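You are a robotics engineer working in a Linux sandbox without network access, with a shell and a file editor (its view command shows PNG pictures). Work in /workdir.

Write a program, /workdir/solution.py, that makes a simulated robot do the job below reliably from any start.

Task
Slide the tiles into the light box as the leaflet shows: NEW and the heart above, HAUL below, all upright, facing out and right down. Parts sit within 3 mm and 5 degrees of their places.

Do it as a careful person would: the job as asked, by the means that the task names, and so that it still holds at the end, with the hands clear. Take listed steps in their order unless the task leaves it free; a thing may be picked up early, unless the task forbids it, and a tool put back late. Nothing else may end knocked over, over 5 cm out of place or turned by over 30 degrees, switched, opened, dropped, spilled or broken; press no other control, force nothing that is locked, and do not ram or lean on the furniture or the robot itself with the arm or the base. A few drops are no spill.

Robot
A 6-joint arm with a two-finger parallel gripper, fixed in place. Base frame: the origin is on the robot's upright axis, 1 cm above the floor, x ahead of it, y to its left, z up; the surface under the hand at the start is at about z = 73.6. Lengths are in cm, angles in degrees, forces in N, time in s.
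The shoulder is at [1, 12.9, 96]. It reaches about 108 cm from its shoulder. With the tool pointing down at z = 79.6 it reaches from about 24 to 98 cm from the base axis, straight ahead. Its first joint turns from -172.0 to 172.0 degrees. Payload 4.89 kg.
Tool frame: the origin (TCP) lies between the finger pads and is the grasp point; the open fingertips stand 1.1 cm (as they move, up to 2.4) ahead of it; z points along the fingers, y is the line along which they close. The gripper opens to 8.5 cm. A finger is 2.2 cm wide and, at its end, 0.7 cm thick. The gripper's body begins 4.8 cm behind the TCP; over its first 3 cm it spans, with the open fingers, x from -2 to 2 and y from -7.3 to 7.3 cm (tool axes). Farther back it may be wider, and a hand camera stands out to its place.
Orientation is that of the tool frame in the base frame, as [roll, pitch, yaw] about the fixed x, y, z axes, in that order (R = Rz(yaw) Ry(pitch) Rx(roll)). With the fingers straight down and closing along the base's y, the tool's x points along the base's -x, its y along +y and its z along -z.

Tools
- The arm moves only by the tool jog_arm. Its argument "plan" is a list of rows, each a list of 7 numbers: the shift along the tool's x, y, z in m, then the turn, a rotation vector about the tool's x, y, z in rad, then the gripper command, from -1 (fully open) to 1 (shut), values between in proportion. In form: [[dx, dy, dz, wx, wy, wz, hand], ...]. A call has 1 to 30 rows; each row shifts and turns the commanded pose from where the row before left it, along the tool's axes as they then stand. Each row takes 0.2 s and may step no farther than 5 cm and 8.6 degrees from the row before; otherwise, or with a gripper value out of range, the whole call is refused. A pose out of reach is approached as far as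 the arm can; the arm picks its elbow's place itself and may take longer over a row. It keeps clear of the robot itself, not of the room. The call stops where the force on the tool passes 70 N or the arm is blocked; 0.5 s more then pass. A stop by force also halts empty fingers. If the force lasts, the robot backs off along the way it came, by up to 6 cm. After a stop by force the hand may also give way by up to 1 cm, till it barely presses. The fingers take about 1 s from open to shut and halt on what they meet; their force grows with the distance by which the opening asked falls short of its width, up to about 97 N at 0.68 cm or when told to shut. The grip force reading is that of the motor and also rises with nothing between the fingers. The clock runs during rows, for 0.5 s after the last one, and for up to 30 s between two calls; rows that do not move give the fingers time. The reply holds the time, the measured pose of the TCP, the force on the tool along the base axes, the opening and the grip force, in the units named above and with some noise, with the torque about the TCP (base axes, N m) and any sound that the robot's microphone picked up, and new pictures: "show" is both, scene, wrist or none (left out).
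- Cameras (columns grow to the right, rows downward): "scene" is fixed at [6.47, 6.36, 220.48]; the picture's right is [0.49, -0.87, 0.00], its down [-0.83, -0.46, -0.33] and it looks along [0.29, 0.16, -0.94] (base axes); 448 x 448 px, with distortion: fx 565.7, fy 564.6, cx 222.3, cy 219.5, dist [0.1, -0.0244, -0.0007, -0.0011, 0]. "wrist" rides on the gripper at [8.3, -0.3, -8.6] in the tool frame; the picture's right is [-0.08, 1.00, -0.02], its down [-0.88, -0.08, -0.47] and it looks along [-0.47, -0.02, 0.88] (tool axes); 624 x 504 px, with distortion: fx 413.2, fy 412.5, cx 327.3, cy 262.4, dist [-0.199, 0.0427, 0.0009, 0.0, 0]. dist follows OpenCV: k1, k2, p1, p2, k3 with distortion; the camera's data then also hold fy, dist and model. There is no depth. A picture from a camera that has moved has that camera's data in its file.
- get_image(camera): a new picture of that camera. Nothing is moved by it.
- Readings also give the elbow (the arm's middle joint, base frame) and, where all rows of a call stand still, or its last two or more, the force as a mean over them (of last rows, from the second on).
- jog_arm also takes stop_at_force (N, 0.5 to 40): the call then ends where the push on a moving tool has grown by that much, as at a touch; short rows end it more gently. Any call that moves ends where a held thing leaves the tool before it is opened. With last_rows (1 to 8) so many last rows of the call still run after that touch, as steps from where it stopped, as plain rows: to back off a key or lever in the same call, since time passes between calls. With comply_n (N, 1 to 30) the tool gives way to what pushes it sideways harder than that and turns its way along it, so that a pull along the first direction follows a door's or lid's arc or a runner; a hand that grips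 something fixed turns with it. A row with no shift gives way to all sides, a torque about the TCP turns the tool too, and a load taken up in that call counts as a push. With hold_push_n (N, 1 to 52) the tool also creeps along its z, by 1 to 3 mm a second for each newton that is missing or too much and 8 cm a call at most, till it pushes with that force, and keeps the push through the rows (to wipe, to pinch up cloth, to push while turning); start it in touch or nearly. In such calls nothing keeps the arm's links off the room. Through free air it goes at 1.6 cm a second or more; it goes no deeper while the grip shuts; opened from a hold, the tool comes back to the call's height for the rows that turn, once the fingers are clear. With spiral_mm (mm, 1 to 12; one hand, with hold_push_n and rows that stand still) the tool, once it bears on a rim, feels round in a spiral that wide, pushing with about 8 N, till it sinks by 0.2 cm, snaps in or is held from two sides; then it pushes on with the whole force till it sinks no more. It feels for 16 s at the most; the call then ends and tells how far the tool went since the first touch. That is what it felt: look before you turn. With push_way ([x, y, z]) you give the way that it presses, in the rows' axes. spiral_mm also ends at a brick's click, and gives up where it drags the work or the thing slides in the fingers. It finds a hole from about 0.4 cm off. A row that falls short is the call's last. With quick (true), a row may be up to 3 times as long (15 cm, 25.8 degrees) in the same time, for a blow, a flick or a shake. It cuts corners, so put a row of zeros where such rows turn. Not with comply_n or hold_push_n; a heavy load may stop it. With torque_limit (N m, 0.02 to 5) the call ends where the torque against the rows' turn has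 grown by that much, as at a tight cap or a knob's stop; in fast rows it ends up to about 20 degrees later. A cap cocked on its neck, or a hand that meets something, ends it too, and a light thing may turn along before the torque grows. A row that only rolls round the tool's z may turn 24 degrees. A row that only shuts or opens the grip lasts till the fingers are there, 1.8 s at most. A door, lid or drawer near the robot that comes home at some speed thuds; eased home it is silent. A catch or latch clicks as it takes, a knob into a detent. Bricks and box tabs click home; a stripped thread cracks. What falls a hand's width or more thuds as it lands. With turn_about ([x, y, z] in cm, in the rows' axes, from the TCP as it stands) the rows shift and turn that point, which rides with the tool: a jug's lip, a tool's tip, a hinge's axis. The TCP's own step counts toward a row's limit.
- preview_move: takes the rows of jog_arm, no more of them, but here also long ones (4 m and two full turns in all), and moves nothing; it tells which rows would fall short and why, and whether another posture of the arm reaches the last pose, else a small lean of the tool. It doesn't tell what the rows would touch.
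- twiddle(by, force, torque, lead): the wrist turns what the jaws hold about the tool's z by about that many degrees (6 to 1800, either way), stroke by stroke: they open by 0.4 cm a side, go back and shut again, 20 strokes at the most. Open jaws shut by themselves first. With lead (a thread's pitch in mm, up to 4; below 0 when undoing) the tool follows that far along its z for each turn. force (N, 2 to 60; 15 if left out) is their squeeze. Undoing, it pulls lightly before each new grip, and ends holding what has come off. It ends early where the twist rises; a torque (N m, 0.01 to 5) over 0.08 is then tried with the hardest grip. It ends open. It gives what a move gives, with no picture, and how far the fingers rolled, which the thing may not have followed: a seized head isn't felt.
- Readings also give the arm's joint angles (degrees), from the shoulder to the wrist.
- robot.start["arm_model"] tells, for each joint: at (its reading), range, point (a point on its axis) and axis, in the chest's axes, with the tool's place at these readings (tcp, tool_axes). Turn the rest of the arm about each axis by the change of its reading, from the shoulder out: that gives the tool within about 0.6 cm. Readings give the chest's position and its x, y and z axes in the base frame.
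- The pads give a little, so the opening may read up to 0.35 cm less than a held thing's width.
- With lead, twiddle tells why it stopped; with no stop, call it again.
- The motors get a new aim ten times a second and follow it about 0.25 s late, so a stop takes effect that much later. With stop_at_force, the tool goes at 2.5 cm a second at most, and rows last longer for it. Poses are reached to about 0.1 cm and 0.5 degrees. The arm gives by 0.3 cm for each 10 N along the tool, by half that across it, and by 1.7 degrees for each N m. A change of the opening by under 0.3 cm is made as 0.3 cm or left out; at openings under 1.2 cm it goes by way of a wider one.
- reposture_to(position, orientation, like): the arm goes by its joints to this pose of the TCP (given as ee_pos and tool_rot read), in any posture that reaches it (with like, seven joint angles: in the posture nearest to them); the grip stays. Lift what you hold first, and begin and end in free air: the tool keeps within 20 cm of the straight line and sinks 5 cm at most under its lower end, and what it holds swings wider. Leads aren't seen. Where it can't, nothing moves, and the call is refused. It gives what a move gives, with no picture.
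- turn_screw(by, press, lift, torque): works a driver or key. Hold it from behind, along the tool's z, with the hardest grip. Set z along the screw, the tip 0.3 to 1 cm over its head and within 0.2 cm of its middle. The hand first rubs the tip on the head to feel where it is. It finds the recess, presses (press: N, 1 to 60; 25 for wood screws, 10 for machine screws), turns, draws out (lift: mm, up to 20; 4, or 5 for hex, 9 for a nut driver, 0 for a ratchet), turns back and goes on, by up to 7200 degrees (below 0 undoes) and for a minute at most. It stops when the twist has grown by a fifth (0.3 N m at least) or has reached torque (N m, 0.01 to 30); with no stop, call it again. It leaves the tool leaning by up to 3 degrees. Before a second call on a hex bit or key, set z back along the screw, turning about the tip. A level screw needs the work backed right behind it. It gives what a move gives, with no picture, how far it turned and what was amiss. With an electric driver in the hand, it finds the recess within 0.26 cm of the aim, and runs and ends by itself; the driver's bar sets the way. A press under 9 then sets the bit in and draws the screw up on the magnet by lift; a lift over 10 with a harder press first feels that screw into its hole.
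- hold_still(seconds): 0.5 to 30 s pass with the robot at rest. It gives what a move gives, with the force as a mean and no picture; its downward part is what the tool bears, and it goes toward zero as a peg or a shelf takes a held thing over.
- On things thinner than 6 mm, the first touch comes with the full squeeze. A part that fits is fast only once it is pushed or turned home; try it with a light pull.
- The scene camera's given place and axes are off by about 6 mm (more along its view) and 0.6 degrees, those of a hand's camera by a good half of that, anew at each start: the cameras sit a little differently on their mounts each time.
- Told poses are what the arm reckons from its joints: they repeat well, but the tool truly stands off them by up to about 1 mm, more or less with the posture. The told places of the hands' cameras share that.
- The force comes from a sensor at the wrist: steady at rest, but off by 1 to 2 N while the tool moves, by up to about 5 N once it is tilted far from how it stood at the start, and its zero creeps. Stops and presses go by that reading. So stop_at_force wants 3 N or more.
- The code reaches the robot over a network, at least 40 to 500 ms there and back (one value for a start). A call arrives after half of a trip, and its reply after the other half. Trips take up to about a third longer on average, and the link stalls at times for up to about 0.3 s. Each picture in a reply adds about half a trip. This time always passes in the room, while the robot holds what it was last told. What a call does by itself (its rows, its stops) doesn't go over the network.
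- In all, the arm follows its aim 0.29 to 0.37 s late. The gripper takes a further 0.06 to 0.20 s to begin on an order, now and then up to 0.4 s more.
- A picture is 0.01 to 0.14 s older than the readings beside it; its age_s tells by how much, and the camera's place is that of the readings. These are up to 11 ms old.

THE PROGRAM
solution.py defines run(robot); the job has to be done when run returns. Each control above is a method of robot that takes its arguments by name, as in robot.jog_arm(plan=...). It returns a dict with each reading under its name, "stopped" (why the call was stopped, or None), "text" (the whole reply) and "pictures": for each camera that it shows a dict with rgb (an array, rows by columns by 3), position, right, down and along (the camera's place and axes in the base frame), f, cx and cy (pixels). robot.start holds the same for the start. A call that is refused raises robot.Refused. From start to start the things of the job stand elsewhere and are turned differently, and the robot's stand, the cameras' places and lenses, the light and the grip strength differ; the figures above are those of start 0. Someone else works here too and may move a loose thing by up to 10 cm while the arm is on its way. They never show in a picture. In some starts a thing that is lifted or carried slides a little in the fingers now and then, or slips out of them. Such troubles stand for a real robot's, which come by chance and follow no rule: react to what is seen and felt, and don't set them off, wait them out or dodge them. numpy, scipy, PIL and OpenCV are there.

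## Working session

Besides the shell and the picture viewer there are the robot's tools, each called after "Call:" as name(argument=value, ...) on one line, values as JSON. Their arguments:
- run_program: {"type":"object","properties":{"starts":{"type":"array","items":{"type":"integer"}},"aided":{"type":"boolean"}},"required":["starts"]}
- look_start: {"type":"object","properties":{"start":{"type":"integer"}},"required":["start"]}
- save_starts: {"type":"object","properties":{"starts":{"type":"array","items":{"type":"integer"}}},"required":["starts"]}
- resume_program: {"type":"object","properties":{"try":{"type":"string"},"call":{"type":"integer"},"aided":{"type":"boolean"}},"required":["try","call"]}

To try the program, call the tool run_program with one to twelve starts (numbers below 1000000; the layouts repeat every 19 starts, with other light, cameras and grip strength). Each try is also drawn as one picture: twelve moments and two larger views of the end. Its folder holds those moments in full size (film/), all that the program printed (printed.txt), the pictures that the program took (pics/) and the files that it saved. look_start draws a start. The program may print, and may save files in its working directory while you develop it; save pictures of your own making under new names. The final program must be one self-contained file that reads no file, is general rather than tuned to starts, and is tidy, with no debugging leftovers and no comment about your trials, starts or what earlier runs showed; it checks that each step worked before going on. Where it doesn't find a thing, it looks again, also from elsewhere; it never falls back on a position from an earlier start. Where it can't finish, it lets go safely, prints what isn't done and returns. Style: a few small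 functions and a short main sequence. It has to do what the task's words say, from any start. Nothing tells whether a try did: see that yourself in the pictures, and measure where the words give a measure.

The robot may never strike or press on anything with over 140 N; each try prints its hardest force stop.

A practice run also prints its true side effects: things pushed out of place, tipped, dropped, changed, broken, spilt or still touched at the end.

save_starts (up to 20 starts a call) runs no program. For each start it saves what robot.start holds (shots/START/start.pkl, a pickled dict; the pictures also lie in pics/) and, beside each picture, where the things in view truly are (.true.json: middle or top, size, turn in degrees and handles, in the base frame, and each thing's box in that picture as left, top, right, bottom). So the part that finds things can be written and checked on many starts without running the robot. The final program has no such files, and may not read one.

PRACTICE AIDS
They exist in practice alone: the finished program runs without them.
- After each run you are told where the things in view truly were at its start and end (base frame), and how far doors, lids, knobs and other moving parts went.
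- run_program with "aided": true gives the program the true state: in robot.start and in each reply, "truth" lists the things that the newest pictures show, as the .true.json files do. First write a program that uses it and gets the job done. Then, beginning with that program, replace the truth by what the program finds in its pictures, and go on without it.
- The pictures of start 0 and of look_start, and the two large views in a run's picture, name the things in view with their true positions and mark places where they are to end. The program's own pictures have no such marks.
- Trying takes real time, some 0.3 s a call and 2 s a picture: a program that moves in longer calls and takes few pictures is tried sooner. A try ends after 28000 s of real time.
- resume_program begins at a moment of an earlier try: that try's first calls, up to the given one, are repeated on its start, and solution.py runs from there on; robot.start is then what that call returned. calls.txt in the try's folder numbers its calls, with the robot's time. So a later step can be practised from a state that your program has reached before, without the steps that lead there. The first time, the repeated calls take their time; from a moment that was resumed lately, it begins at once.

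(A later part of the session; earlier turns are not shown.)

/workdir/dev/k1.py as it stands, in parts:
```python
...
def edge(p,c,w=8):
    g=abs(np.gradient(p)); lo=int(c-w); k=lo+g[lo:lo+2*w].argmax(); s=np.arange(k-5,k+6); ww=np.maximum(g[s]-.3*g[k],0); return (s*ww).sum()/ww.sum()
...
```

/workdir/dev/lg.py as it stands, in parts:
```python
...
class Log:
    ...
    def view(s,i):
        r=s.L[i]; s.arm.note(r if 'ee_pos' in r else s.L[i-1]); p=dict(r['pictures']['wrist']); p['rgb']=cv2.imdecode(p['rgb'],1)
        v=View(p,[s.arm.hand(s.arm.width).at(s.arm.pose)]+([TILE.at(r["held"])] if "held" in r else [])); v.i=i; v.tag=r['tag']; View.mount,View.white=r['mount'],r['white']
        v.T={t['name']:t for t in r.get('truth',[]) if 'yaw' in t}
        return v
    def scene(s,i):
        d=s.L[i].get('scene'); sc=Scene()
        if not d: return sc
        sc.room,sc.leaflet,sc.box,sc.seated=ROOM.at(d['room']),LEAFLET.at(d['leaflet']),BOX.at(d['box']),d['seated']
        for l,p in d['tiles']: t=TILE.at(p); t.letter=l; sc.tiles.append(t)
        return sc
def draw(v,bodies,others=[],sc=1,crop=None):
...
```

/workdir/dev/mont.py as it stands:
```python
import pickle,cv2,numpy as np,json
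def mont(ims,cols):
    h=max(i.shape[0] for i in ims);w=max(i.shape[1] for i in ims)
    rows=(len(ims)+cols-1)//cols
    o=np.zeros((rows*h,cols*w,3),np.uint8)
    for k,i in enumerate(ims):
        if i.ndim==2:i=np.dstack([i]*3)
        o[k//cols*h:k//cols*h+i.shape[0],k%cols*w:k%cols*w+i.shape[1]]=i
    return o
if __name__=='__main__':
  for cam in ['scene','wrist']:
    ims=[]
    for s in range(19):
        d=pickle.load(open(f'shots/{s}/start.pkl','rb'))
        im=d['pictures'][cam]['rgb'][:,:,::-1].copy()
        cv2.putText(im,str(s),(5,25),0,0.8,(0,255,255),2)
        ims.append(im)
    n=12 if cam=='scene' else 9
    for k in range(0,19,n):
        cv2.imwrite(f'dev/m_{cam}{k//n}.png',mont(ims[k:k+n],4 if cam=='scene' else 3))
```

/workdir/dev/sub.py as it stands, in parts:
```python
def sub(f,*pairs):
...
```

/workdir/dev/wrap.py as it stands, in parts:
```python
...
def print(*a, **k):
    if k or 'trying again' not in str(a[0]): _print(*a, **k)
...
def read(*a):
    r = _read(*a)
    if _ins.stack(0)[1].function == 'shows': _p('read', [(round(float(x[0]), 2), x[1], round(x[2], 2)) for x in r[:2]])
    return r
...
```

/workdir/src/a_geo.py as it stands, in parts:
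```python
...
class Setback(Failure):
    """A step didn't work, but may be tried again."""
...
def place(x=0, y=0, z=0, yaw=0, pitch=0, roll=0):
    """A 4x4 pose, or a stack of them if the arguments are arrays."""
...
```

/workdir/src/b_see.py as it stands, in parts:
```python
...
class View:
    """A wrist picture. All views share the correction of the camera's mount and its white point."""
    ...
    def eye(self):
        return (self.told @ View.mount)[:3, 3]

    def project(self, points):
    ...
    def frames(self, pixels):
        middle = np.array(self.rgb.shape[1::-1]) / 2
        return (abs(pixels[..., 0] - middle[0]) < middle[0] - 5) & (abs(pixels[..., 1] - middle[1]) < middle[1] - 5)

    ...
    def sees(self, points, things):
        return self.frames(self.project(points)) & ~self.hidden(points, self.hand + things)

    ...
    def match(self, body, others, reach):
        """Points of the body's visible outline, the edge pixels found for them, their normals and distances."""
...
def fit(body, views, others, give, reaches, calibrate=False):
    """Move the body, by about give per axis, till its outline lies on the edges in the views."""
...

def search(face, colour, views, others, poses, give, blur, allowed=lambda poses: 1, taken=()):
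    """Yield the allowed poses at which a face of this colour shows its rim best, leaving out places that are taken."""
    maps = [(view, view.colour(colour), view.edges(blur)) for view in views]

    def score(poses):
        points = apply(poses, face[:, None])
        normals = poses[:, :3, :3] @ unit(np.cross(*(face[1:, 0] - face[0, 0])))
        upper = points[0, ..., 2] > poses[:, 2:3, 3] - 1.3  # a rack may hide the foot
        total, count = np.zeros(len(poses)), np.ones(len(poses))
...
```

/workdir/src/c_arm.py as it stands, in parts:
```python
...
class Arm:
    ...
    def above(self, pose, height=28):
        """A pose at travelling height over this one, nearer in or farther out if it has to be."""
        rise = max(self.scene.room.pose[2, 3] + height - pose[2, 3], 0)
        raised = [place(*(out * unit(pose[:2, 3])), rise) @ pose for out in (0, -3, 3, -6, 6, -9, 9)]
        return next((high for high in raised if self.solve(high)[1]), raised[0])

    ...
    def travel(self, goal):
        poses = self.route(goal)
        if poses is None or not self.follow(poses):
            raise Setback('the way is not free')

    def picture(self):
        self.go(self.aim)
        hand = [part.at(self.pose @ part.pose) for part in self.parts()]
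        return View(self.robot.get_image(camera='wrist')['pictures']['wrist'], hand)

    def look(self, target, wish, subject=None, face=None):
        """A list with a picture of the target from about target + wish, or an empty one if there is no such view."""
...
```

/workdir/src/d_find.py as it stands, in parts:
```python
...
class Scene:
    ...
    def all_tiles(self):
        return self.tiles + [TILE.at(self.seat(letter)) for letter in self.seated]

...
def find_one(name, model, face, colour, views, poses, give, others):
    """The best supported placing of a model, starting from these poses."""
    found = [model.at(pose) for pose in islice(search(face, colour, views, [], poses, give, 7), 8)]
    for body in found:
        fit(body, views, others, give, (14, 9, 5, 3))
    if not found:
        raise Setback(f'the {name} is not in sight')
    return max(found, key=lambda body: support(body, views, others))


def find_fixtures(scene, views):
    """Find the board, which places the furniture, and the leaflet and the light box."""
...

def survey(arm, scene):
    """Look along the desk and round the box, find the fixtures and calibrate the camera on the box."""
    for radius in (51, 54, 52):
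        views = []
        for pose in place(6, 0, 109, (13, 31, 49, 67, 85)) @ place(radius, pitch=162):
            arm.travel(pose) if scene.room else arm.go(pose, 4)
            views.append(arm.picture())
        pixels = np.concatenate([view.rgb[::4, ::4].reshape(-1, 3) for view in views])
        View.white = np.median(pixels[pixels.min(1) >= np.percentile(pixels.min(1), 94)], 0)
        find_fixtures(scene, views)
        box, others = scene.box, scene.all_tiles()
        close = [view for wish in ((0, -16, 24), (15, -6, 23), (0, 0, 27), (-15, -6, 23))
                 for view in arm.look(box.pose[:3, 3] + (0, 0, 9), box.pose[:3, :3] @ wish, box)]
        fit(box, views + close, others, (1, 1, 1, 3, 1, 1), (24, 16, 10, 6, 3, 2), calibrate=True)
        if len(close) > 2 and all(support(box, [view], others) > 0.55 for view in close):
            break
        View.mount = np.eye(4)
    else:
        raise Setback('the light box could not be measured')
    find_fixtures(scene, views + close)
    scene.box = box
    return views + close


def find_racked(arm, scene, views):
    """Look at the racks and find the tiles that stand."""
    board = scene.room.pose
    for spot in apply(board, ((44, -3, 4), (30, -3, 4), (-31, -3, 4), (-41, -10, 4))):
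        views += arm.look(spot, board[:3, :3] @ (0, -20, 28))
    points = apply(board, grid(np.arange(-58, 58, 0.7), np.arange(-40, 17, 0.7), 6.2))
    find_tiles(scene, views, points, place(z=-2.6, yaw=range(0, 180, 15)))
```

```bash
cd /workdir && cat src/e_job.py; cat dev/build.py dev/wrap.py dev/drop.py dev/sub.py
```

```text
from d_find import *


# ---------------------------------------------------------------- the job

def choose(arm, scene, letter):
    """The tile with this letter, reading unread tiles from their other side; else an unread one that is no spare."""
    def letters():
        return [tile.letter for tile in scene.tiles]

    for tile in scene.tiles:
        for face in (tile.pose, tile.pose @ place(yaw=180)):
            if tile.letter or letter in letters():
                break
            if all(score > 0.4 for score, _, _ in read(face, tile.views, scene.things(tile))[:1]):
                views = arm.look(face[:3, 3], (0, 0, 17) - 14 * face[:3, 1], tile, face)
                for other in scene.tiles:
                    name_tile(scene, other, views)
    spares_known = set(GLYPHS) <= {*SEATS, *letters()}
    unread = [tile for tile in scene.tiles if not tile.letter and (spares_known or tile.pose[2, 2] < 0.9)]
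    unread.sort(key=lambda tile: tile.pose[2, 2])
    return next(iter([tile for tile in scene.tiles if tile.letter == letter] + unread), None)


def locate(arm, scene, letter):
    """The tile to take for this letter, freshly measured. Searches the desk from the hand outward if need be."""
    spots = list(apply(scene.room.pose, grid(range(-45, 46, 18), (-5, -28), 2)))
    for _ in range(len(spots)):
        tile = choose(arm, scene, letter)
        spots.sort(key=lambda spot: norm(spot - arm.aim[:3, 3]))
        look_round(arm, scene, tile.pose[:3, 3] if tile else spots.pop(0), tile)
        if tile in scene.tiles and tile.letter in (letter, None):
            return tile
    raise Failure(f'the tile {letter} is not in sight')


def grips():
    """Ways to hold a tile, by its faces or by its edges, best first: (width, pose of the tool in the tile's frame)."""
    for lean, side, yaw in grid((0, 12, 20, 28, 38, 45, 90, 135), (1, -1), (0, 180))[2:]:
        tip = place(pitch=side * lean)[:3, 2] * (1, 0, 2.4 if lean else 1.6)
        yield 0.3, place(*tip, 0, side * lean) @ place(0, 0, fingertip(0.3), yaw, 180)
    for width, turn, end in ((5, 0, 2), (7.2, 90, 1.2)):
        for twist, lean, side, along, yaw in grid((0, 16, -16), (45, 55, 90, 78, 102, 65, 115, 135), (1, -1), (end, 0, -end), (-90, 90)):
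            depth = 0.5 + width / 2 * abs(np.sin(np.radians(twist))) - 1.1 * abs(np.cos(np.radians(lean)))
            tip = place(pitch=turn) @ place(yaw=twist) @ place(0, side * depth, along, roll=side * lean)
            yield width, tip @ place(0, 0, fingertip(width), side * yaw, 180)


def slot_depth(arm, scene, tile, width, tool):
    """How deep the hand can guide a tile so held into its slot; 0 if it can't."""
    square, hand = abs(tool[:3, 1]).max() > 0.99 and tool[2, 2] < -0.55, [arm.hand(width + PLAY)]
    for depth in (4.8, 2, 1.6, 1.2) if square else ():
        pose = scene.seat(tile.letter) @ place(z=SLOT_DEPTH - depth) @ tool
        if arm.clears(pose, hand, scene.things(tile), 0.2) and arm.solve(arm.above(pose))[1]:
            return depth
    return 0


def rests(arm, scene, stance, width, tool):
    """Yield the poses on free spots in which a tile so held can be left."""
    for spot, yaw in product(SPOTS, (180, 0, 150, 330, 210, 30, 120, 300, 240, 60, 90, 270)):
        rest = scene.room.pose @ spot @ place(yaw=yaw) @ stance
        if (rest @ tool)[2, 2] < -0.55 and all(TILE.at(rest).gap(thing) > 5 for thing in scene.things(scene.room)) \
                and all(arm.clears(rest @ tool @ place(z=-back), [arm.hand(width + PLAY)], scene.things(), -0.1) for back in (0, 7)):
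            yield rest


def plan_grip(arm, scene, tile, letter):
    """A grip that leads to the letter's slot, else one that leads to a good stance on the desk, else None."""
    def usable(grip):
        grasp, hand = tile.pose @ grip[1], [arm.hand(grip[0] + PLAY)]
        return grasp[2, 2] < -0.55 and all(apart(grasp, miss) > 0.8 for miss in scene.misses) and all(
            arm.clears(pose, hand, scene.things(tile), 0) for pose in (grasp, grasp @ place(z=-7), place(z=3) @ grasp))

    options = []
    for grip in filter(usable, grips()):
        if tile.letter == letter and slot_depth(arm, scene, tile, *grip):
            return grip
        options.append(grip)
    level = [(width, tool) for width, tool in options if width < 1 or abs(tile.pose @ tool)[2, 1] < 0.15]
    return next((grip for choice, stance in product((level, options), STANCES)
                 for grip in choice for _ in rests(arm, scene, stance, *grip)), None)


def pick(arm, scene, tile, width, tool):
    """Lift the tile with this grip. A grip that misses isn't planned again."""
    scene.misses.append(tile.pose @ tool)
    arm.jaws(width + PLAY)
    arm.travel(tile.pose @ tool @ place(z=-7))
    view = arm.picture()
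    if not measure(scene, tile, tile.views[-3:] + [view]) or support(tile, [view], scene.things(tile)) < 0.3:
        raise Setback('the tile is not where it was')
    grasp = tile.pose @ tool
    arm.go(grasp @ place(z=-3.5))
    arm.trim()
    arm.go(grasp, 0.3, stop_at_force=5)
    if apart(arm.aim, grasp) > 0.9:
        arm.go(grasp @ place(z=-7))
        raise Setback('the fingers met something')
    arm.jaws(width - 0.3)
    scene.tiles.remove(tile)
    arm.held = TILE.at(place(*(inv(arm.pose) @ grasp)[:3, 3] * (1, 0, 1)) @ inv(tool))
    arm.held.letter = tile.letter
    arm.go(place(z=3) @ arm.aim, 1)
    scene.misses.clear()


def put_down(arm, scene):
    """Leave the held tile on a free spot, as nearly upright as the grip allows."""
    tool = inv(arm.held.pose)
    for stance in STANCES:
        for rest in rests(arm, scene, stance, arm.width, tool):
            if (path := arm.route(place(z=2) @ rest @ tool)) is not None and arm.follow(path):
                arm.trim()
                arm.go(place(z=-3) @ arm.aim, 0.05, stop_at_force=3.5)
                arm.let_go()
                return
    raise Setback('there is no room to put the tile down')


def plan_drag(arm, scene, tile):
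    """A pose in which the shut fingertips bear on the tile, and a free shift that gives it more room."""
    def slides(shift):
        return all(tile.at(place(*share * shift) @ tile.pose).gap(thing) > min(tile.gap(thing), 0) - 0.1
                   for share in (0.3, 0.65, 1) for thing in things)

    def crowding(shift):
        above = tile.pose[None, :3, 3] + shift + (0, 0, 5)
        room = min(thing.distance(above)[0] + 2 * (thing in scene.tiles) for thing in things[1:])
        return 0.3 * norm(above - (scene.room.pose @ SPOTS[0])[:3, 3]) - min(room, 10)

    things, hand = scene.things(tile), [arm.hand(0)]
    points = apply(tile.pose, [(x, 0, z) for x, z in ((0, 0), (0, 2), (0, -2), (1.3, 0), (-1.3, 0), (0, 3.6), (0, -3.6), (2.5, 0), (-2.5, 0))])
    touches = [place(*point, way, lean) @ place(0, 0, fingertip(0) + 0.7, yaw - way, 180) for point in points
               for lean, way, yaw in grid((0, 20, 40), range(0, 360, 45), range(0, 360, 45))[56:]]
    touches = [touch for touch in touches if arm.clears(touch, hand, things, 0.3)
               and arm.clears(place(z=2) @ touch, hand, scene.things(), 0.3)]
    shifts = np.concatenate([length * (scene.room.pose @ place(yaw=range(0, 360, 15)))[:, :3, 0] for length in (3, 6)])
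    for shift, touch in product(sorted(filter(slides, shifts), key=crowding), touches):
        if arm.clears(place(*shift) @ touch, hand, things, 0.3) and all(apart(touch, miss) > 2 for miss in scene.misses):
            return touch, place(*shift)
    scene.tiles.remove(tile)  # so that it is sought afresh
    raise Setback('the tile is out of reach')


def drag(arm, scene, touch, shift):
    """Press lightly on a tile that no grip fits and draw it along."""
    scene.misses.append(touch)
    arm.jaws(0)
    arm.travel(place(z=2) @ touch)
    arm.go(place(z=-2) @ touch, 0.1, stop_at_force=4)
    arm.go(shift @ arm.aim, 0.22, hold_push_n=5, push_way=(-touch[2, :3]).tolist(), stop_at_force=15)
    arm.aim = arm.pose
    arm.go(place(z=2) @ shift @ touch @ place(z=-4))


def track_box(scene, views):
    """Follow small shifts of the box. False if it isn't about where it was."""
    others, trial = scene.all_tiles(), BOX.at(scene.box.pose)
    fit(trial, views, others, (0.1, 0.1, 0, 0.3, 0, 0), (8, 5, 3))
    if support(trial, views, others, unseen=1) < 0.58:
        return False
    scene.box.pose = trial.pose
    return True


def insert(arm, scene, letter, deepest):
    """Feel the held tile into its slot, lower it as far as the hand can go and let it slide home."""
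    def at(depth, right=0, back=-0.2):
        return scene.seat(letter) @ place(right, back, SLOT_DEPTH - depth) @ inv(arm.held.pose)

    arm.travel(arm.above(at(-3)))
    depths = np.arange(-2, deepest + 0.1, 0.2)
    for right, back in EDGE_PROBES if arm.width > 1 else FACE_PROBES:
        if not track_box(scene, [arm.picture()]):
            break
        arm.go(at(-2.2, right, back))
        arm.trim()
        arm.follow(at(depths, right, back + 0.15 * ramp(depths, 0.6, 1.4)), stop_at_force=9)
        if arm.pose[2, 3] < at(min(deepest - 0.3, 1.5))[2, 3] and track_box(scene, [arm.picture()]):
            return arm.let_go()
        arm.go(at(-2.2, right, back))
    arm.go(arm.above(arm.aim))
    raise Setback('the slot is not where it was')


def unseated(arm, scene, letters):
    """Those of the letters that don't show upright in their windows, at the height of a tile that is right down."""
    def shows(letter):
        readings = read(scene.seat(letter), views, [])
        return any(score > 0.75 and shown == letter and rise < 0.21 for score, shown, rise in readings[:1])

    for wish in ((0, -21, 19), (9, -19, 19), (-9, -19, 19)):
        views = arm.look(scene.box.pose[:3, 3] + (0, 0, 9), scene.box.pose[:3, :3] @ wish, scene.box) if letters else []
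        if views and not track_box(scene, views):
            survey(arm, scene)
        letters = [letter for letter in letters if not shows(letter)]
    return letters


def attempt(arm, scene, letter):
    """Bring a tile one step nearer to its seat. Gives the tile once it is in its slot."""
    if arm.held:
        before = scene.seat(letter)
        survey(arm, scene)
        if apart(before, scene.seat(letter)) < 0.4:  # the box hasn't moved, so the grip is at fault
            return put_down(arm, scene)
    else:
        tile = locate(arm, scene, letter)
        if apart(tile.pose, scene.seat(letter)) < 0.5:
            return tile
        if not (grip := plan_grip(arm, scene, tile, letter)):
            return drag(arm, scene, *plan_drag(arm, scene, tile))
        pick(arm, scene, tile, *grip)
    depth = arm.held.letter == letter and slot_depth(arm, scene, arm.held, arm.width, inv(arm.held.pose))
    return insert(arm, scene, letter, depth) if depth else put_down(arm, scene)


def fit_tile(arm, scene, letter):
    for _ in range(ATTEMPTS):
        try:
            if (tile := attempt(arm, scene, letter)) and not unseated(arm, scene, [letter]):
                scene.tiles.remove(tile)
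                return scene.seated.append(letter)
        except Setback as reason:
            print(f'{letter}: {reason}; trying again.')
    raise Failure(f'{letter} could not be fitted')


def withdraw(arm, scene):
    """Put down what the hand holds and raise it."""
    with suppress(Failure, arm.robot.Refused):
        if arm.held:
            put_down(arm, scene)
        arm.travel(arm.above(arm.aim))


def run(robot):
    scene = Scene()
    arm = Arm(robot, scene)
    try:
        find_racked(arm, scene, survey(arm, scene))
        for letter in SEATS:
            fit_tile(arm, scene, letter)
        missing = unseated(arm, scene, list(SEATS))
    except (Failure, robot.Refused) as reason:
        print(f'Stopped: {reason}.')
        missing = [letter for letter in SEATS if letter not in scene.seated]
    withdraw(arm, scene)
    print('Not done: ' + ', '.join(missing) if missing else 'All tiles are seated.')
import sys,glob,re
s='\n'.join(re.sub(r'^from \w+ import \*\n\n','',open(f).read()) for f in sorted(glob.glob('/workdir/src/*.py')))
for extra in sys.argv[1:]: s+=open('/workdir/dev/%s.py'%extra).read()
open('/workdir/solution.py','w').write(s); print(s.count('\n'),'lines')


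# ================================================================ dev wrapper
import pickle as _pk, inspect as _ins, time as _time, traceback as _tb
_LOG, _OUT, _S, _run = [], open('trace.txt', 'w'), {'t': 0}, run
np.set_printoptions(suppress=True, precision=2, linewidth=200)
def _p(*a):
    print('%6.1f %4d' % (_S['t'], len(_LOG)), *a, file=_OUT, flush=True)
def _f(P):
    if P is None: return None
    sc = _S.get('scene')
    if sc is not None and sc.room is not None: P = inv(sc.room.pose) @ P
    return np.round(np.r_[P[:3, 3], Rotation.from_matrix(P[:3, :3]).as_euler('xyz', degrees=True)], 2)
class _Robot:
    def __init__(s, r): s.r, s.start, s.Refused = r, r.start, r.Refused; _LOG.append(dict(r.start, tag='start'))
    def __getattr__(s, name):
        def call(**kw):
            tag = '/'.join(f.function for f in _ins.stack(0)[1:][::-1] if f.filename == __file__ and f.function not in ('run', 'g', 'follow', '<listcomp>', 'fit_tile', 'attempt'))
            kw = _hook(s.r, tag, name, kw)
            r = _post(getattr(s.r, name)(**kw)); _S['t'] = r.get('t', _S['t']); _S['truth'] = r.get('truth') or _S.get('truth', [])
            q = dict(r, tag=tag, mount=View.mount, white=View.white); q['pictures'] = {k: dict(v, rgb=cv2.imencode('.png', v['rgb'])[1]) for k, v in r['pictures'].items()}
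            sc = _S.get('scene')
            if r['pictures'] and sc.room: q['scene'] = dict(room=sc.room.pose, leaflet=sc.leaflet.pose, box=sc.box.pose, tiles=[(t.letter, t.pose) for t in sc.tiles], seated=list(sc.seated), released=sc.released)
            if 'ee_pos' in r: _p('     ', tag, len(kw['plan']), r['ee_pos'], r['tool_rot'], r['wrist_force'], r['gripper_width'], (r['stopped'] or '')[:50], r.get('sound', ''), r.get('out of reach, approached as far as the arm can', ''))
            else: _p('      PIC', tag, *['%s%s y%d t%d' % (t['name'].split()[-2], _f(place(*t['centre']))[:3], t['yaw'], t['tilt']) for t in r.get('truth', []) if 'tile' in t['name'] and t.get('tilt', 0) > 1])
            arm = _S.get('arm')
            if r['pictures'] and arm.held:
                q['held'] = H = arm.pose @ arm.held.pose
                for t in r.get('truth', []):
                    if 'tile' in t['name'] and norm(t['centre'] - H[:3, 3]) < 2: _p('inhand', apply(inv(H), [t['centre']])[0], '%.1f %.1f' % (wrap(2 * (t['yaw'] - bearing(H[:, 0]))) / 2, t['tilt']))
            _LOG.append(q)
            return r
        return call
def _hook(robot, tag, name, kw): return kw
def _post(r): return r
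def _trace(name, fmt):
    f = globals()[name]
    def g(*a, **k):
        t0 = _time.process_time(); r = f(*a, **k); _p(name, fmt(r, *a), '[%.0fs]' % (_time.process_time() - t0)); return r
    globals()[name] = g
_tl = lambda sc: ' '.join('%s(%.1f,%.1f,%.1f)' % (t.letter, *_f(t.pose)[:3]) for t in sc.tiles)
_trace('measure', lambda r, sc, t, v: (r, t.letter, _f(t.pose), [round(float(support(t, [x], sc.things(t))), 2) for x in v]))
_trace('survey', lambda r, a, sc: (_f(sc.box.pose), _f(sc.leaflet.pose), View.mount[:3, 3], _tl(sc)))
_trace('look_round', lambda r, a, sc, *_: _tl(sc))
_trace('choose', lambda r, a, sc, l: (l, r and r.letter))
_trace('plan_grip', lambda r, a, sc, t, l: r and '%s %s %s %s %s %s' % (t.letter, _f(t.pose), bool(t.letter == l and slot_depth(a, sc, t, *r)), r[0], r[1][:3, 2], r[1][:3, 0]))
_trace('plan_drag', lambda r, a, sc, t: (_f(t.pose), _f(r[0] @ place(z=3.1)), sc.room.pose[:3, :3].T @ r[1][:3, 3]))
__import__('warnings').filterwarnings('ignore', 'Gimbal')
_print = print
def print(*a, **k):
    if k or 'trying again' not in str(a[0]): _print(*a, **k)
_trace('find_racked', lambda r, a, sc, v: _tl(sc))
for _n in ('insert', 'unseated'): _trace(_n, lambda r, *a: (r, a[2:]))
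_read = read
def read(*a):
    r = _read(*a)
    if _ins.stack(0)[1].function == 'shows': _p('read', [(round(float(x[0]), 2), x[1], round(x[2], 2)) for x in r[:2]])
    return r
_support = support
def support(*a, **k):
    r = _support(*a, **k)
    if _ins.currentframe().f_back.f_code.co_name == 'track_box': _p('boxsup', round(r, 2), (inv(_S['scene'].box.pose) @ a[0].pose)[:3, 3])
    return r
_init = Scene.__init__
def _i(s): _init(s); _S['scene'] = s
Scene.__init__ = _i
_ainit = Arm.__init__
def _ai(s, *a): _ainit(s, *a); _S['arm'] = s
Arm.__init__ = _ai
_sb = Setback.__init__
Setback.__init__ = lambda s, m: (_p('SETBACK', m), Exception.__init__(s, m))[1]
def run(robot):
    try: _run(_Robot(robot))
    except Exception: _p(_tb.format_exc()); print(_tb.format_exc()[-1200:])
    finally: _pk.dump(_LOG, open('log.pkl', 'wb')); print('t', _S['t'], 'calls', len(_LOG), 'cpu', round(_time.process_time()), 'MB', __import__('resource').getrusage(0).ru_maxrss // 1000, _S['scene'].seated)

# ---- drop injection
_rng = np.random.default_rng(); _D = dict(left=set(_rng.choice(list(SEATS), 5, replace=False)), row=None, fire=False)
def _hook(robot, tag, name, kw):
    arm = _S.get('arm')
    if name != 'jog_arm' or arm is None or not arm.held: return kw
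    plan = [list(r) for r in kw['plan']]; hand = max(1 - (arm.width + 1.0) / 4.25, -1)
    if tag == 'pick/go' and arm.held.letter in _D['left']:
        _D['left'].discard(arm.held.letter)
        _D['row'] = None if _rng.random() < .25 else int(_rng.choice([3, 4, 4, 5, 6, 7, 8, 9, 10, 11, 12, 12, 14, 16, 23]))
        if _D['row'] is None:
            _D['fire'] = True; return dict(kw, plan=plan + [[0] * 6 + [hand]])
    elif _D['row'] and tag in ('insert/travel', 'put_down'):
        plan = plan[:_D['row']]; _D['row'] = None; _D['fire'] = True
        for r in plan[-2:]: r[6] = hand
        return dict(kw, plan=plan)
    return kw
def _post(r):
    if _D['fire']: _D['fire'] = False; _p('INJECT'); return dict(r, stopped='injected', text=r['text'] + ' left the tool')
    return r
def _jolt(name):
    f, when = globals()[name], [_rng.integers(0, 16)]
    def g(arm, scene, *a):
        when[0] -= 1
        if when[0] == -1: scene.box.pose = scene.box.pose @ place(*_rng.uniform(-6, 6, 2), 0, _rng.uniform(-15, 15)); _p('INJECT box', name)
        return f(arm, scene, *a)
    globals()[name] = g
_jolt('insert'); _jolt('unseated')
ATTEMPTS = 10
_fit_tile = fit_tile
def fit_tile(arm, scene, letter):
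    try: _fit_tile(arm, scene, letter)
    except Failure as e: print('FAIL', e); _p('FAIL', e)
def sub(f,*pairs):
    f='/workdir/'+f; s=open(f).read()
    for a,b in zip(pairs[::2],pairs[1::2]):
        if isinstance(a,tuple):
            i=s.index(a[0]); j=s.index(a[1],i+1) if a[1] else len(s); s=s[:i]+b+s[j:]
        else:
            assert s.count(a)==1,(s.count(a),a); s=s.replace(a,b)
    open(f,'w').write(s)
```

```bash
cd /workdir && cat dev/h2.py dev/h3.py dev/h1.py dev/lg.py; cat dev/j1.py; ls; ls dev; du -sh . ; df -h . | tail -1
```

```text
"""fixture benchmark"""
import sys; sys.path[:0]=['/workdir/dev']
from lg import *
from multiprocessing import Pool
cv2.setNumThreads(1)
def mx(found,key):
    print('   ',[(round(float(key(b)),2),round(bearing(b.pose[:,0]))) for b in found]) if found[0].blocks is BOX.blocks else 0
    return max(found,key=key)
d_find.max=mx
def one(run):
    G=Log(os.path.basename(run)); ids=G.tagged('^survey'); k=[i for i in G.pics if i not in ids][0]
    V=[G.view(i) for i in ids[:5]]; S=G.scene(k); G.view(k); View.mount=np.eye(4); N=Scene(); find_fixtures(N,V)
    print(G.run,err(S.room.pose,N.room.pose)[[0,1,2,5]],err(S.box.pose,N.box.pose)[[0,1,2,5]],err(S.leaflet.pose,N.leaflet.pose)[[0,1,2,5]],flush=True)
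if __name__=='__main__': Pool(2).map(one,sorted(sum((glob.glob('/workdir/runs/'+a) for a in sys.argv[1:]),[])),1)
"""fixture margins"""
from lg import *
from multiprocessing import Pool
cv2.setNumThreads(1)
def one(run):
    G=Log(os.path.basename(run)); V=[G.view(i) for i in G.pics[:5]]; View.mount=np.eye(4)
    pixels = np.concatenate([view.rgb[::4, ::4].reshape(-1, 3) for view in V])
    View.white = np.median(pixels[pixels.min(1) >= np.percentile(pixels.min(1), 94)], 0)
    T={n:t for v in V for n,t in v.T.items()}; B=tpose(T['letter o tile'])@place(35,4.5,-3.6); out=[]
    true={'board':B,'light box':tpose(T['light box'],-7.3),'leaflet':B@place(-30,-2.4,.6,roll=-30)}
    def fo(name, model, face, colour, views, poses, give, others):
        found = [model.at(pose) for pose in islice(search(face, colour, views, [], poses, give, 7), 8)]; R=[]
        for b in found:
            fit(b, views, others, give, (14, 9, 5, 3)); o=np.concatenate([v.match(b,others,7)[3] for v in views]); e=err(true[name],b.pose)
            R.append((norm(e[:3])<2.5 and norm(e[3:])<5,(abs(o)<1.6).sum(),len(o)))
        ok,h,n=np.array(R).T; ok=ok>0
        out.append('%s#%d '%(name[-3:],ok.argmax())+' '.join('%.2f'%(k[~ok].max(initial=0)/k[ok].max(initial=1e-3)) for k in (h/(n+8),h,h*h/(n+8))))
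        return found[np.argmax(h*h/(n+8))]
    d_find.find_one=fo; find_fixtures(Scene(),V); print(G.run[-4:],' | '.join(out),flush=True)
if __name__=='__main__': Pool(2).map(one,sorted(sum((glob.glob('/workdir/runs/'+a) for a in sys.argv[1:]),[])),1)
"""survey benchmark: python3 h1.py glob"""
import sys; sys.path[:0]=['/workdir/dev']
from lg import *
from multiprocessing import Pool
cv2.setNumThreads(1)
def one(run):
    G=Log(os.path.basename(run)); ids=G.tagged('^survey|^find_racked'); k=[i for i in G.pics if i not in ids][0]; ids=[i for i in ids if i<k]
    V=[G.view(i) for i in ids]; S=G.scene(k); G.view(k); S.tiles=[]
    T={n:t for v in V for n,t in v.T.items() if 'tile' in n}; log=[]; m=measure
    def mm(*a): r=m(*a); log.append('+' if r else '.'); return r
    d_find.measure=mm; t0=time.process_time()
    find_tiles(S,V,apply(S.room.pose, grid(np.arange(-58, 58, 0.7), np.arange(-40, 17, 0.7), 6.2)),place(z=-2.6, yaw=range(0, 180, 15)))
    miss=[n for n,t in T.items() if all(norm(x.pose[:3,3]-t['centre'])>.6 for x in S.tiles)]
    print(G.run,len(S.tiles),''.join(log),'MISS' if miss else '',miss,round(time.process_time()-t0),flush=True)
if __name__=='__main__': Pool(2).map(one,sorted(sum((glob.glob('/workdir/runs/'+a) for a in sys.argv[1:]),[])),1)
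import sys,pickle,time,glob,types,re,os
sys.path[:0]=['/workdir/src','/workdir/dev']
from e_job import *
import d_find,e_job,b_see,c_arm
from mont import mont
np.set_printoptions(suppress=True,linewidth=170,precision=2,legacy='1.25')
class Log:
    def __init__(s,run):
        s.run=run; s.L=pickle.load(open('/workdir/runs/'+run+'/log.pkl','rb'))
        s.arm=Arm(types.SimpleNamespace(start=s.L[0]),Scene())
        s.pics=[i for i,r in enumerate(s.L) if i and r['pictures']]
    def tagged(s,pat): return [i for i in s.pics if re.search(pat,s.L[i]['tag'])]
    def view(s,i):
        r=s.L[i]; s.arm.note(r if 'ee_pos' in r else s.L[i-1]); p=dict(r['pictures']['wrist']); p['rgb']=cv2.imdecode(p['rgb'],1)
        v=View(p,[s.arm.hand(s.arm.width).at(s.arm.pose)]+([TILE.at(r["held"])] if "held" in r else [])); v.i=i; v.tag=r['tag']; View.mount,View.white=r['mount'],r['white']
        v.T={t['name']:t for t in r.get('truth',[]) if 'yaw' in t}
        return v
    def scene(s,i):
        d=s.L[i].get('scene'); sc=Scene()
        if not d: return sc
        sc.room,sc.leaflet,sc.box,sc.seated=ROOM.at(d['room']),LEAFLET.at(d['leaflet']),BOX.at(d['box']),d['seated']
        for l,p in d['tiles']: t=TILE.at(p); t.letter=l; sc.tiles.append(t)
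        return sc
def draw(v,bodies,others=[],sc=1,crop=None):
    im=cv2.resize(v.lens['rgb'][...,::-1],None,fx=sc,fy=sc,interpolation=cv2.INTER_CUBIC if sc>1 else cv2.INTER_AREA)
    for b in bodies:
        local,px,nm,off=v.match(b,[o for o in others if o is not b],7)
        if len(local):
          for u,o in zip(v.project(apply(b.pose,local)),off): cv2.circle(im,tuple(np.int32(((u+.5)*sc-.5)*16)),14,(0,255,0) if abs(o)<1.6 else (0,0,255),-1,cv2.LINE_AA,4)
    if crop is not None:
        c=v.project(crop[0][None])[0]*sc; im=cv2.getRectSubPix(im,(int(crop[1]*sc),)*2,(float(c[0]),float(c[1])))
    im=im[::-1,::-1].copy(); cv2.putText(im,'%s %s'%(v.i,v.tag.replace('/picture','')[-25:]),(5,20),0,.5,(0,255,255),1); return im
def tpose(t,dz=0): return place(*np.add(t['centre'],[0,0,dz]),t['yaw'])
def err(A,B):
    D=inv(A)@B; return np.round(np.r_[D[:3,3],np.degrees(turn_of(D))],2)
if __name__=='__main__':
    run,cols,sc,pat=sys.argv[1:5]; G=Log(run); ims=[]
    ids=[i for i in G.pics for a in pat.split(',') if int(a.split('-')[0])<=i<=int(a.split('-')[-1])] if pat[0].isdigit() else G.tagged(pat)
    for i in ids[:24]:
        v=G.view(i); S=G.scene(i); ims.append(draw(v,[] if sys.argv[5:] or not S.room else S.tiles+[S.box],S.things(),float(sc)))
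    cv2.imwrite('/workdir/dev/a.png',mont(ims,int(cols)))
"""fallen benchmark: python3 j1.py glob"""
from lg import *
from multiprocessing import Pool
cv2.setNumThreads(1)
def load(f):
    d=pickle.load(open(f,'rb')); G=Log.__new__(Log); G.L=d['L']; G.arm=Arm(types.SimpleNamespace(start=d['start']),Scene())
    V=[G.view(i) for i in d['ids']]; S=G.scene(d['ids'][0]); S.released=G.L[d['ids'][0]]['scene'].get('released',np.eye(4)); d['letter']=S.tiles.pop().letter; G.arm.scene=S; G.arm.aim=G.arm.pose
    return d,G,V,S
def one(f):
    d,G,V,S=load(f); t=d['T']; n=len(S.tiles); log=[]; t0=time.process_time()
    def mm(sc,tile,v):
        near=norm(tile.pose[:3,3]-t['centre'])<1.2; r=measure(sc,tile,v); log.append('.+oO'[r+2*near]); return r
    d_find.measure=mm; find_fallen(S,V,d['spot']); B=inv(S.room.pose)
    S.tiles[n:]=sorted(S.tiles[n:],key=lambda x:-norm(x.pose[:3,3]-t['centre']))
    e=norm(S.tiles[-1].pose[:3,3]-t['centre']) if len(S.tiles)>n else -1
    if 0<=e<.45: pickle.dump((S.tiles[-1].letter,S.tiles[-1].pose),open(f[:-3]+'pose','wb'))
    else: print(os.path.basename(f)[:-4],'%.1f'%e,''.join(log),(B@tpose(t))[:3,3].round(1),t['tilt'],round(time.process_time()-t0),flush=True)
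    return 0<=e<.45,len(log),time.process_time()-t0
if __name__=='__main__':
    R=np.array(Pool(2).map(one,sorted(sum((glob.glob('cases/%s.pkl'%a) for a in sys.argv[1:]),[])),1)); print(len(R),R.mean(0))
dev
pics
runs
shots
solution.py
src
start0
trace.txt
a.png
a12.png
a4.png
a8.png
aided.py
b.png
build.py
c.png
c1.py
c2.py
c3.py
c4.py
c5.py
c6.py
cal.pkl
cases
drop.py
e1.py
e2.py
e3.py
e4.py
e5.py
e6.py
e7.py
e8.py
e9.py
ev.py
f1.py
f2.py
f3.py
f4.py
g1.py
g2.py
g3.py
glyphs.pkl
h1.py
h2.py
h3.py
h4.py
head.py
i1.py
i2.py
i3.py
i4.py
j0.py
j1.py
j2.py
j3.py
j4.py
j5.py
j6.py
k1.py
k2.py
k3.py
k4.py
kin.py
lg.py
lib.py
m0.npy
m003.npy
m_scene0.png
m_scene1.png
m_wrist0.png
m_wrist1.png
m_wrist2.png
mont.py
o1.txt
o2.txt
resume.py
room.pkl
sh2.py
show.py
src_012
src_015
stand.py
sub.py
t1.py
t2.py
t3.py
tiles.pkl
tr.py
wrap.py
6.8G	.
/dev/vda        252G  8.2G   73G  11% /
```

View /workdir/start0/pics/000_scene.png

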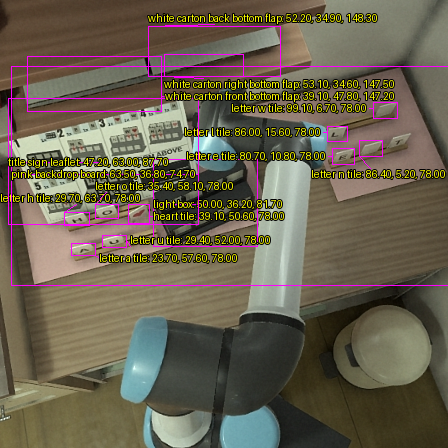

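```bash
cd /workdir && cp -r src dev/src_018 && cd dev && python3 - <<'E'
from sub import sub
sub('src/b_see.py',
('def support(', 'def search('),
'''def hits(body, views, others):
    """For each visible point of the body's outline, whether it lies on an edge."""
    return np.concatenate([abs(view.match(body, others, 7)[3]) < 1.6 for view in views])


def support(body, views, others, unseen=0):
    """The share of the body's visible outline that lies on edges; near unseen if little is visible."""
    on_edge = hits(body, views, others)
    return (on_edge.sum() + 8 * unseen) / (len(on_edge) + 8)


''')
sub('src/d_find.py',
'poses, give, 7), 8)]','poses, give, 7), 12)]',
'key=lambda body: support(body, views, others))','key=lambda body: support(body, views, others) * hits(body, views, others).sum())')
E
sed -i 's/give, 7), 8)\]/give, 7), 12)]/' h3.py
ls ../runs | awk -F_ '{print $1}' | sort | uniq -c | tr '\n' ' '; cat c6.py j2.py j0.py
```

```text
      1 002       1 003       1 005       1 006       1 007       1 008       6 011       8 012      10 013       3 014       2 015       6 016       1 017       8 018 """python3 c6.py batch start:letter ... : last state of failed tiles"""
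import sys; sys.path[:0]=['/workdir/dev']
from lg import *
ims=[]
for a in sys.argv[2:]:
    s,L=a.split(':'); run='%s_start%s'%(sys.argv[1],s); G=Log(run); name='heart tile' if L=='heart' else 'letter %s tile'%L.lower()
    tr=open('/workdir/runs/%s/trace.txt'%run).read(); first=int(re.search(r"(\d+) choose \('%s'"%L,tr)[1]); end=[int(x) for x in re.findall(r'(\d+) FAIL',tr) if int(x)>first][0]
    seen=[(i,t) for i in G.pics if first<=i<=end for t in G.L[i]['truth'] if t['name']==name]; T=seen[-1][1]
    ids=[i for i,t in seen if norm(np.subtract(t['centre'],T['centre']))<.3 and 'look_round' in G.L[i]['tag']]
    S=G.scene(seen[-1][0]); B=inv(S.room.pose)
    print(a,'true',(B@tpose(T))[:3,3],round(bearing((B@tpose(T))[:,0])),T['tilt'],'ids',ids[:4],'rel',(B@G.L[seen[-1][0]]['scene']['released'])[:3,3],'box',(B@S.box.pose)[:2,3],[(t.letter,(B@t.pose)[:3,3].round(1).tolist()) for t in S.tiles if t.letter in (L,None)])
    for i in ids[:3:2] if len(ids)>2 else (ids*2)[:2]:
        v=G.view(i); S=G.scene(i); im=draw(v,[],[],1,(np.array(T['centre']),260)); cv2.putText(im,a,(5,250),0,.6,(0,255,255),2); ims.append(im)
cv2.imwrite('/workdir/dev/a.png',mont(ims,6))
from j1 import *
ims=[]
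for a in sys.argv[1:]:
    d,G,V,S=load('cases/%s.pkl'%a); col=[]
    for v in (V+V)[:4]: v.tag=a; col.append(draw(v,[],[],1,(np.array(d['T']['centre']),170)))
    ims.append(np.vstack(col))
cv2.imwrite('a.png',np.hstack(ims))
"""collect drop cases: python3 j0.py glob"""
from lg import *
os.makedirs('cases',exist_ok=True)
for run in sorted(sum((glob.glob('/workdir/runs/'+a) for a in sys.argv[1:]),[])):
    run=os.path.basename(run); G=Log(run); tr=open('/workdir/runs/%s/trace.txt'%run).read()
    for k in map(int,re.findall(r'(\d+) SETBACK the tile is not in the fingers',tr)):
        end=[int(x) for x in re.findall(r'(\d+) look_round',tr) if int(x)>k]
        if not end: continue
        ids=[i for i in G.tagged('look_round') if k<i<=end[0]]
        if len(ids)<3: continue
        V=[G.view(i) for i in ids]; S=G.scene(ids[0]); S.released=G.L[ids[0]]['scene'].get('released',np.eye(4)); sub=S.tiles.pop()
        T={n:t for v in V for n,t in v.T.items() if 'tile' in n and all(norm(x.pose[:3,3]-t['centre'])>1 for x in S.all_tiles())}
        T=[t for n,t in T.items() if len(T)==1 or sub.letter and n.split()[-2]==sub.letter.lower()]
        if not T: continue
        t=T[0]
        if abs(t['centre']-sub.pose[:3,3])[:2].max()>12: continue
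        d=dict(start=G.L[0],L={j:G.L[j] for i in ids for j in (i-1,i)},ids=ids,T=t,spot=sub.pose[:3,3])
        pickle.dump(d,open('cases/%s_%d.pkl'%(run.replace('start',''),k),'wb'))
```

```bash
cd /workdir/dev && export OMP_NUM_THREADS=1 OPENBLAS_NUM_THREADS=1 && python3 - <<'E'
from sub import sub
sub('src/d_find.py',
('def survey(', 'def find_racked('),
'''def sweep(arm, scene, radius):
    """Pictures from an arc over the desk. They also set the white point."""
    views, move = [], arm.travel if scene.room else partial(arm.go, step=4)
    for pose in place(6, 0, 109, (13, 31, 49, 67, 85)) @ place(radius, pitch=162):
        move(pose)
        views.append(arm.picture())
    pixels = np.concatenate([view.rgb[::4, ::4].reshape(-1, 3) for view in views])
    View.white = np.median(pixels[pixels.min(1) >= np.percentile(pixels.min(1), 94)], 0)
    return views


def survey(arm, scene):
    """Look along the desk and round the box, find the fixtures and calibrate the camera on the box."""
    for radius in (51, 54, 52):
        views = sweep(arm, scene, radius)
        try:
            find_fixtures(scene, views)
        except Setback:
            continue
        box, others = scene.box, scene.all_tiles()
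        close = [view for wish in ((0, -16, 24), (15, -6, 23), (0, 0, 27), (-15, -6, 23))
                 for view in arm.look(box.pose[:3, 3] + (0, 0, 9), box.pose[:3, :3] @ wish, box)]
        fit(box, views + close, others, (1, 1, 1, 3, 1, 1), (24, 16, 10, 6, 3, 2), calibrate=True)
        if len(close) > 2 and all(support(box, [view], others) > 0.55 for view in close):
            find_fixtures(scene, views + close)
            scene.box = box
            return views + close
        View.mount = np.eye(4)
    raise Setback('the light box could not be found and measured')


''')
sub('src/e_job.py',
'''        arm.travel(arm.above(arm.aim))


def run''','''        if scene.room:
            arm.travel(arm.above(arm.aim))


def run''')
E
ls cases/*.pkl | awk -F'[/_]' '{print $2}' | sort | uniq -c; python3 j0.py '016*' '018*'; ls cases/*.pkl | awk -F'[/_]' '{print $2}' | sort | uniq -c; python3 c6.py 018 2018:N 2021:W 2023:heart
```

```text
      6 012
     44 013
     21 016
      6 012
     44 013
     21 016
     33 018
2018:N true [-18.46 -40.52  -0.75] -153 90 ids [60, 63, 66, 69] rel [-16.4  -10.34  24.04] box [-7.84 -9.28] []
2021:W true [-16.73 -10.57  11.04] -1 0 ids [317, 320, 323, 326] rel [-11.31  -9.8   23.95] box [-6.27 -9.71] [(None, [1.7, -8.6, 11.0])]
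2023:heart true [-26.42  -1.6    2.28] -90 90 ids [244, 247, 250, 253] rel [-19.86  -5.92  23.94] box [ -8.06 -11.09] []
```

View /workdir/dev/a.png

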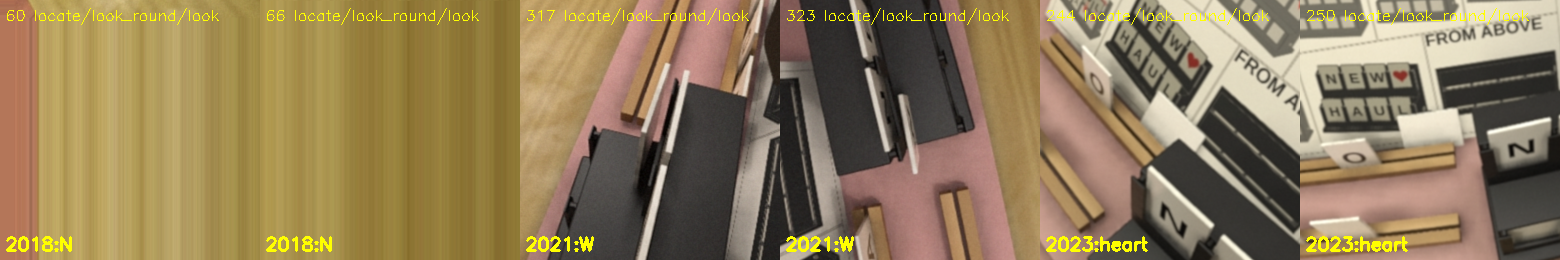

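```bash
cd /workdir/dev && export OMP_NUM_THREADS=1 OPENBLAS_NUM_THREADS=1 && cat > m1.py <<'E'
from lg import *
G=Log('018_start2018'); tr=open('../runs/018_start2018/trace.txt').read(); end=int(re.findall(r'(\d+) FAIL',tr)[0])
ends=[int(x) for x in re.findall(r'(\d+) look_round',tr)]
T=[t for i in G.pics if i<=end for t in G.L[i]['truth'] if t['name']=='letter n tile'][-1]; print(T['centre'],end,ends[:18])
ims=[]
for i in G.pics:
    if 58<i<=end:
        v=G.view(i); c=np.array([T['centre']])
        if v.frames(v.project(c))[0]: ims.append(draw(v,[],[],.5)); print(i,v.sees(c,[]),norm(v.eye-c).round(),end='; ')
cv2.imwrite('a.png',mont(ims[:12],4))
E
python3 m1.py
```

```text
[19.5, 35.7, 74.6] 213 [46, 70, 91, 104, 116, 128, 140, 152, 164, 177, 189, 201, 213, 219, 243, 249, 275, 303]
69 [ True] 56.0; 130 [ True] 44.0; 136 [ True] 44.0; 139 [ True] 47.0; 154 [ True] 53.0; 160 [ True] 53.0; 163 [ True] 57.0; 194 [ True] 43.0; 200 [ True] 46.0; 206 [ True] 29.0; 209 [ True] 34.0; 212 [ True] 39.0; 
```

View /workdir/dev/a.png

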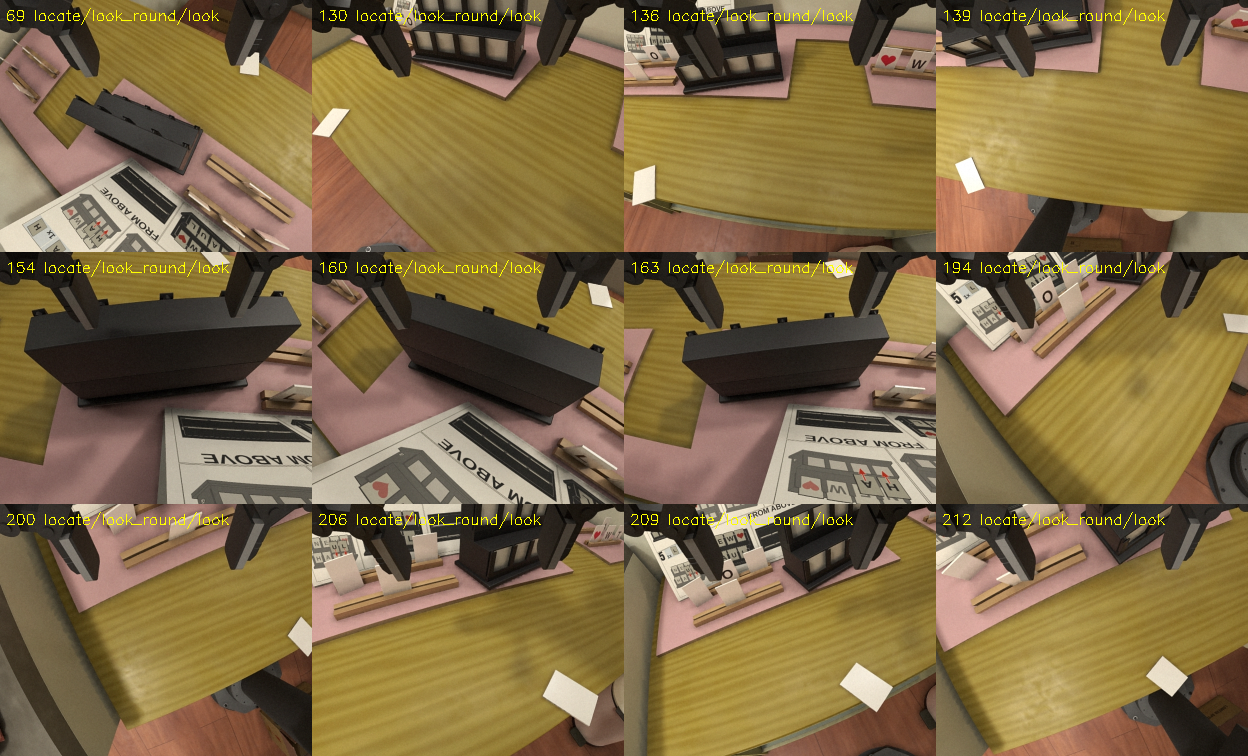

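```bash
cd /workdir && grep -E " 213 (look_round|FAIL|measure \(True)" runs/018_start2018/trace.txt | cut -c1-330
```

```text
 629.8  213 measure (True, 'H', array([ -43.1 ,   -6.99,    3.69,   -0.  ,   -0.  , -167.84]), [0.75, 0.87, 0.88, 0.89]) [0s]
 629.8  213 measure (True, 'L', array([-26.94,  -4.51,   3.65,  -0.  ,  -0.  , 179.66]), [0.67, 0.82, 0.83, 0.74]) [0s]
 629.8  213 measure (True, None, array([ -18.62,  -40.48,   -0.64,   90.  ,   -0.  , -153.22]), [0.77, 0.89, 0.89, 0.89]) [0s]
 629.8  213 look_round W(38.6,-6.5,3.6) O(-35.0,-4.6,3.6) H(-43.1,-7.0,3.7) E(-35.0,-13.0,3.6) T(46.6,-6.5,3.7) L(-26.9,-4.5,3.6) U(30.6,3.5,3.7) A(47.9,1.0,3.6) heart(30.6,-6.6,3.7) None(-18.6,-40.5,-0.6) [7s]
 629.8  213 FAIL the tile N is not in sight
```

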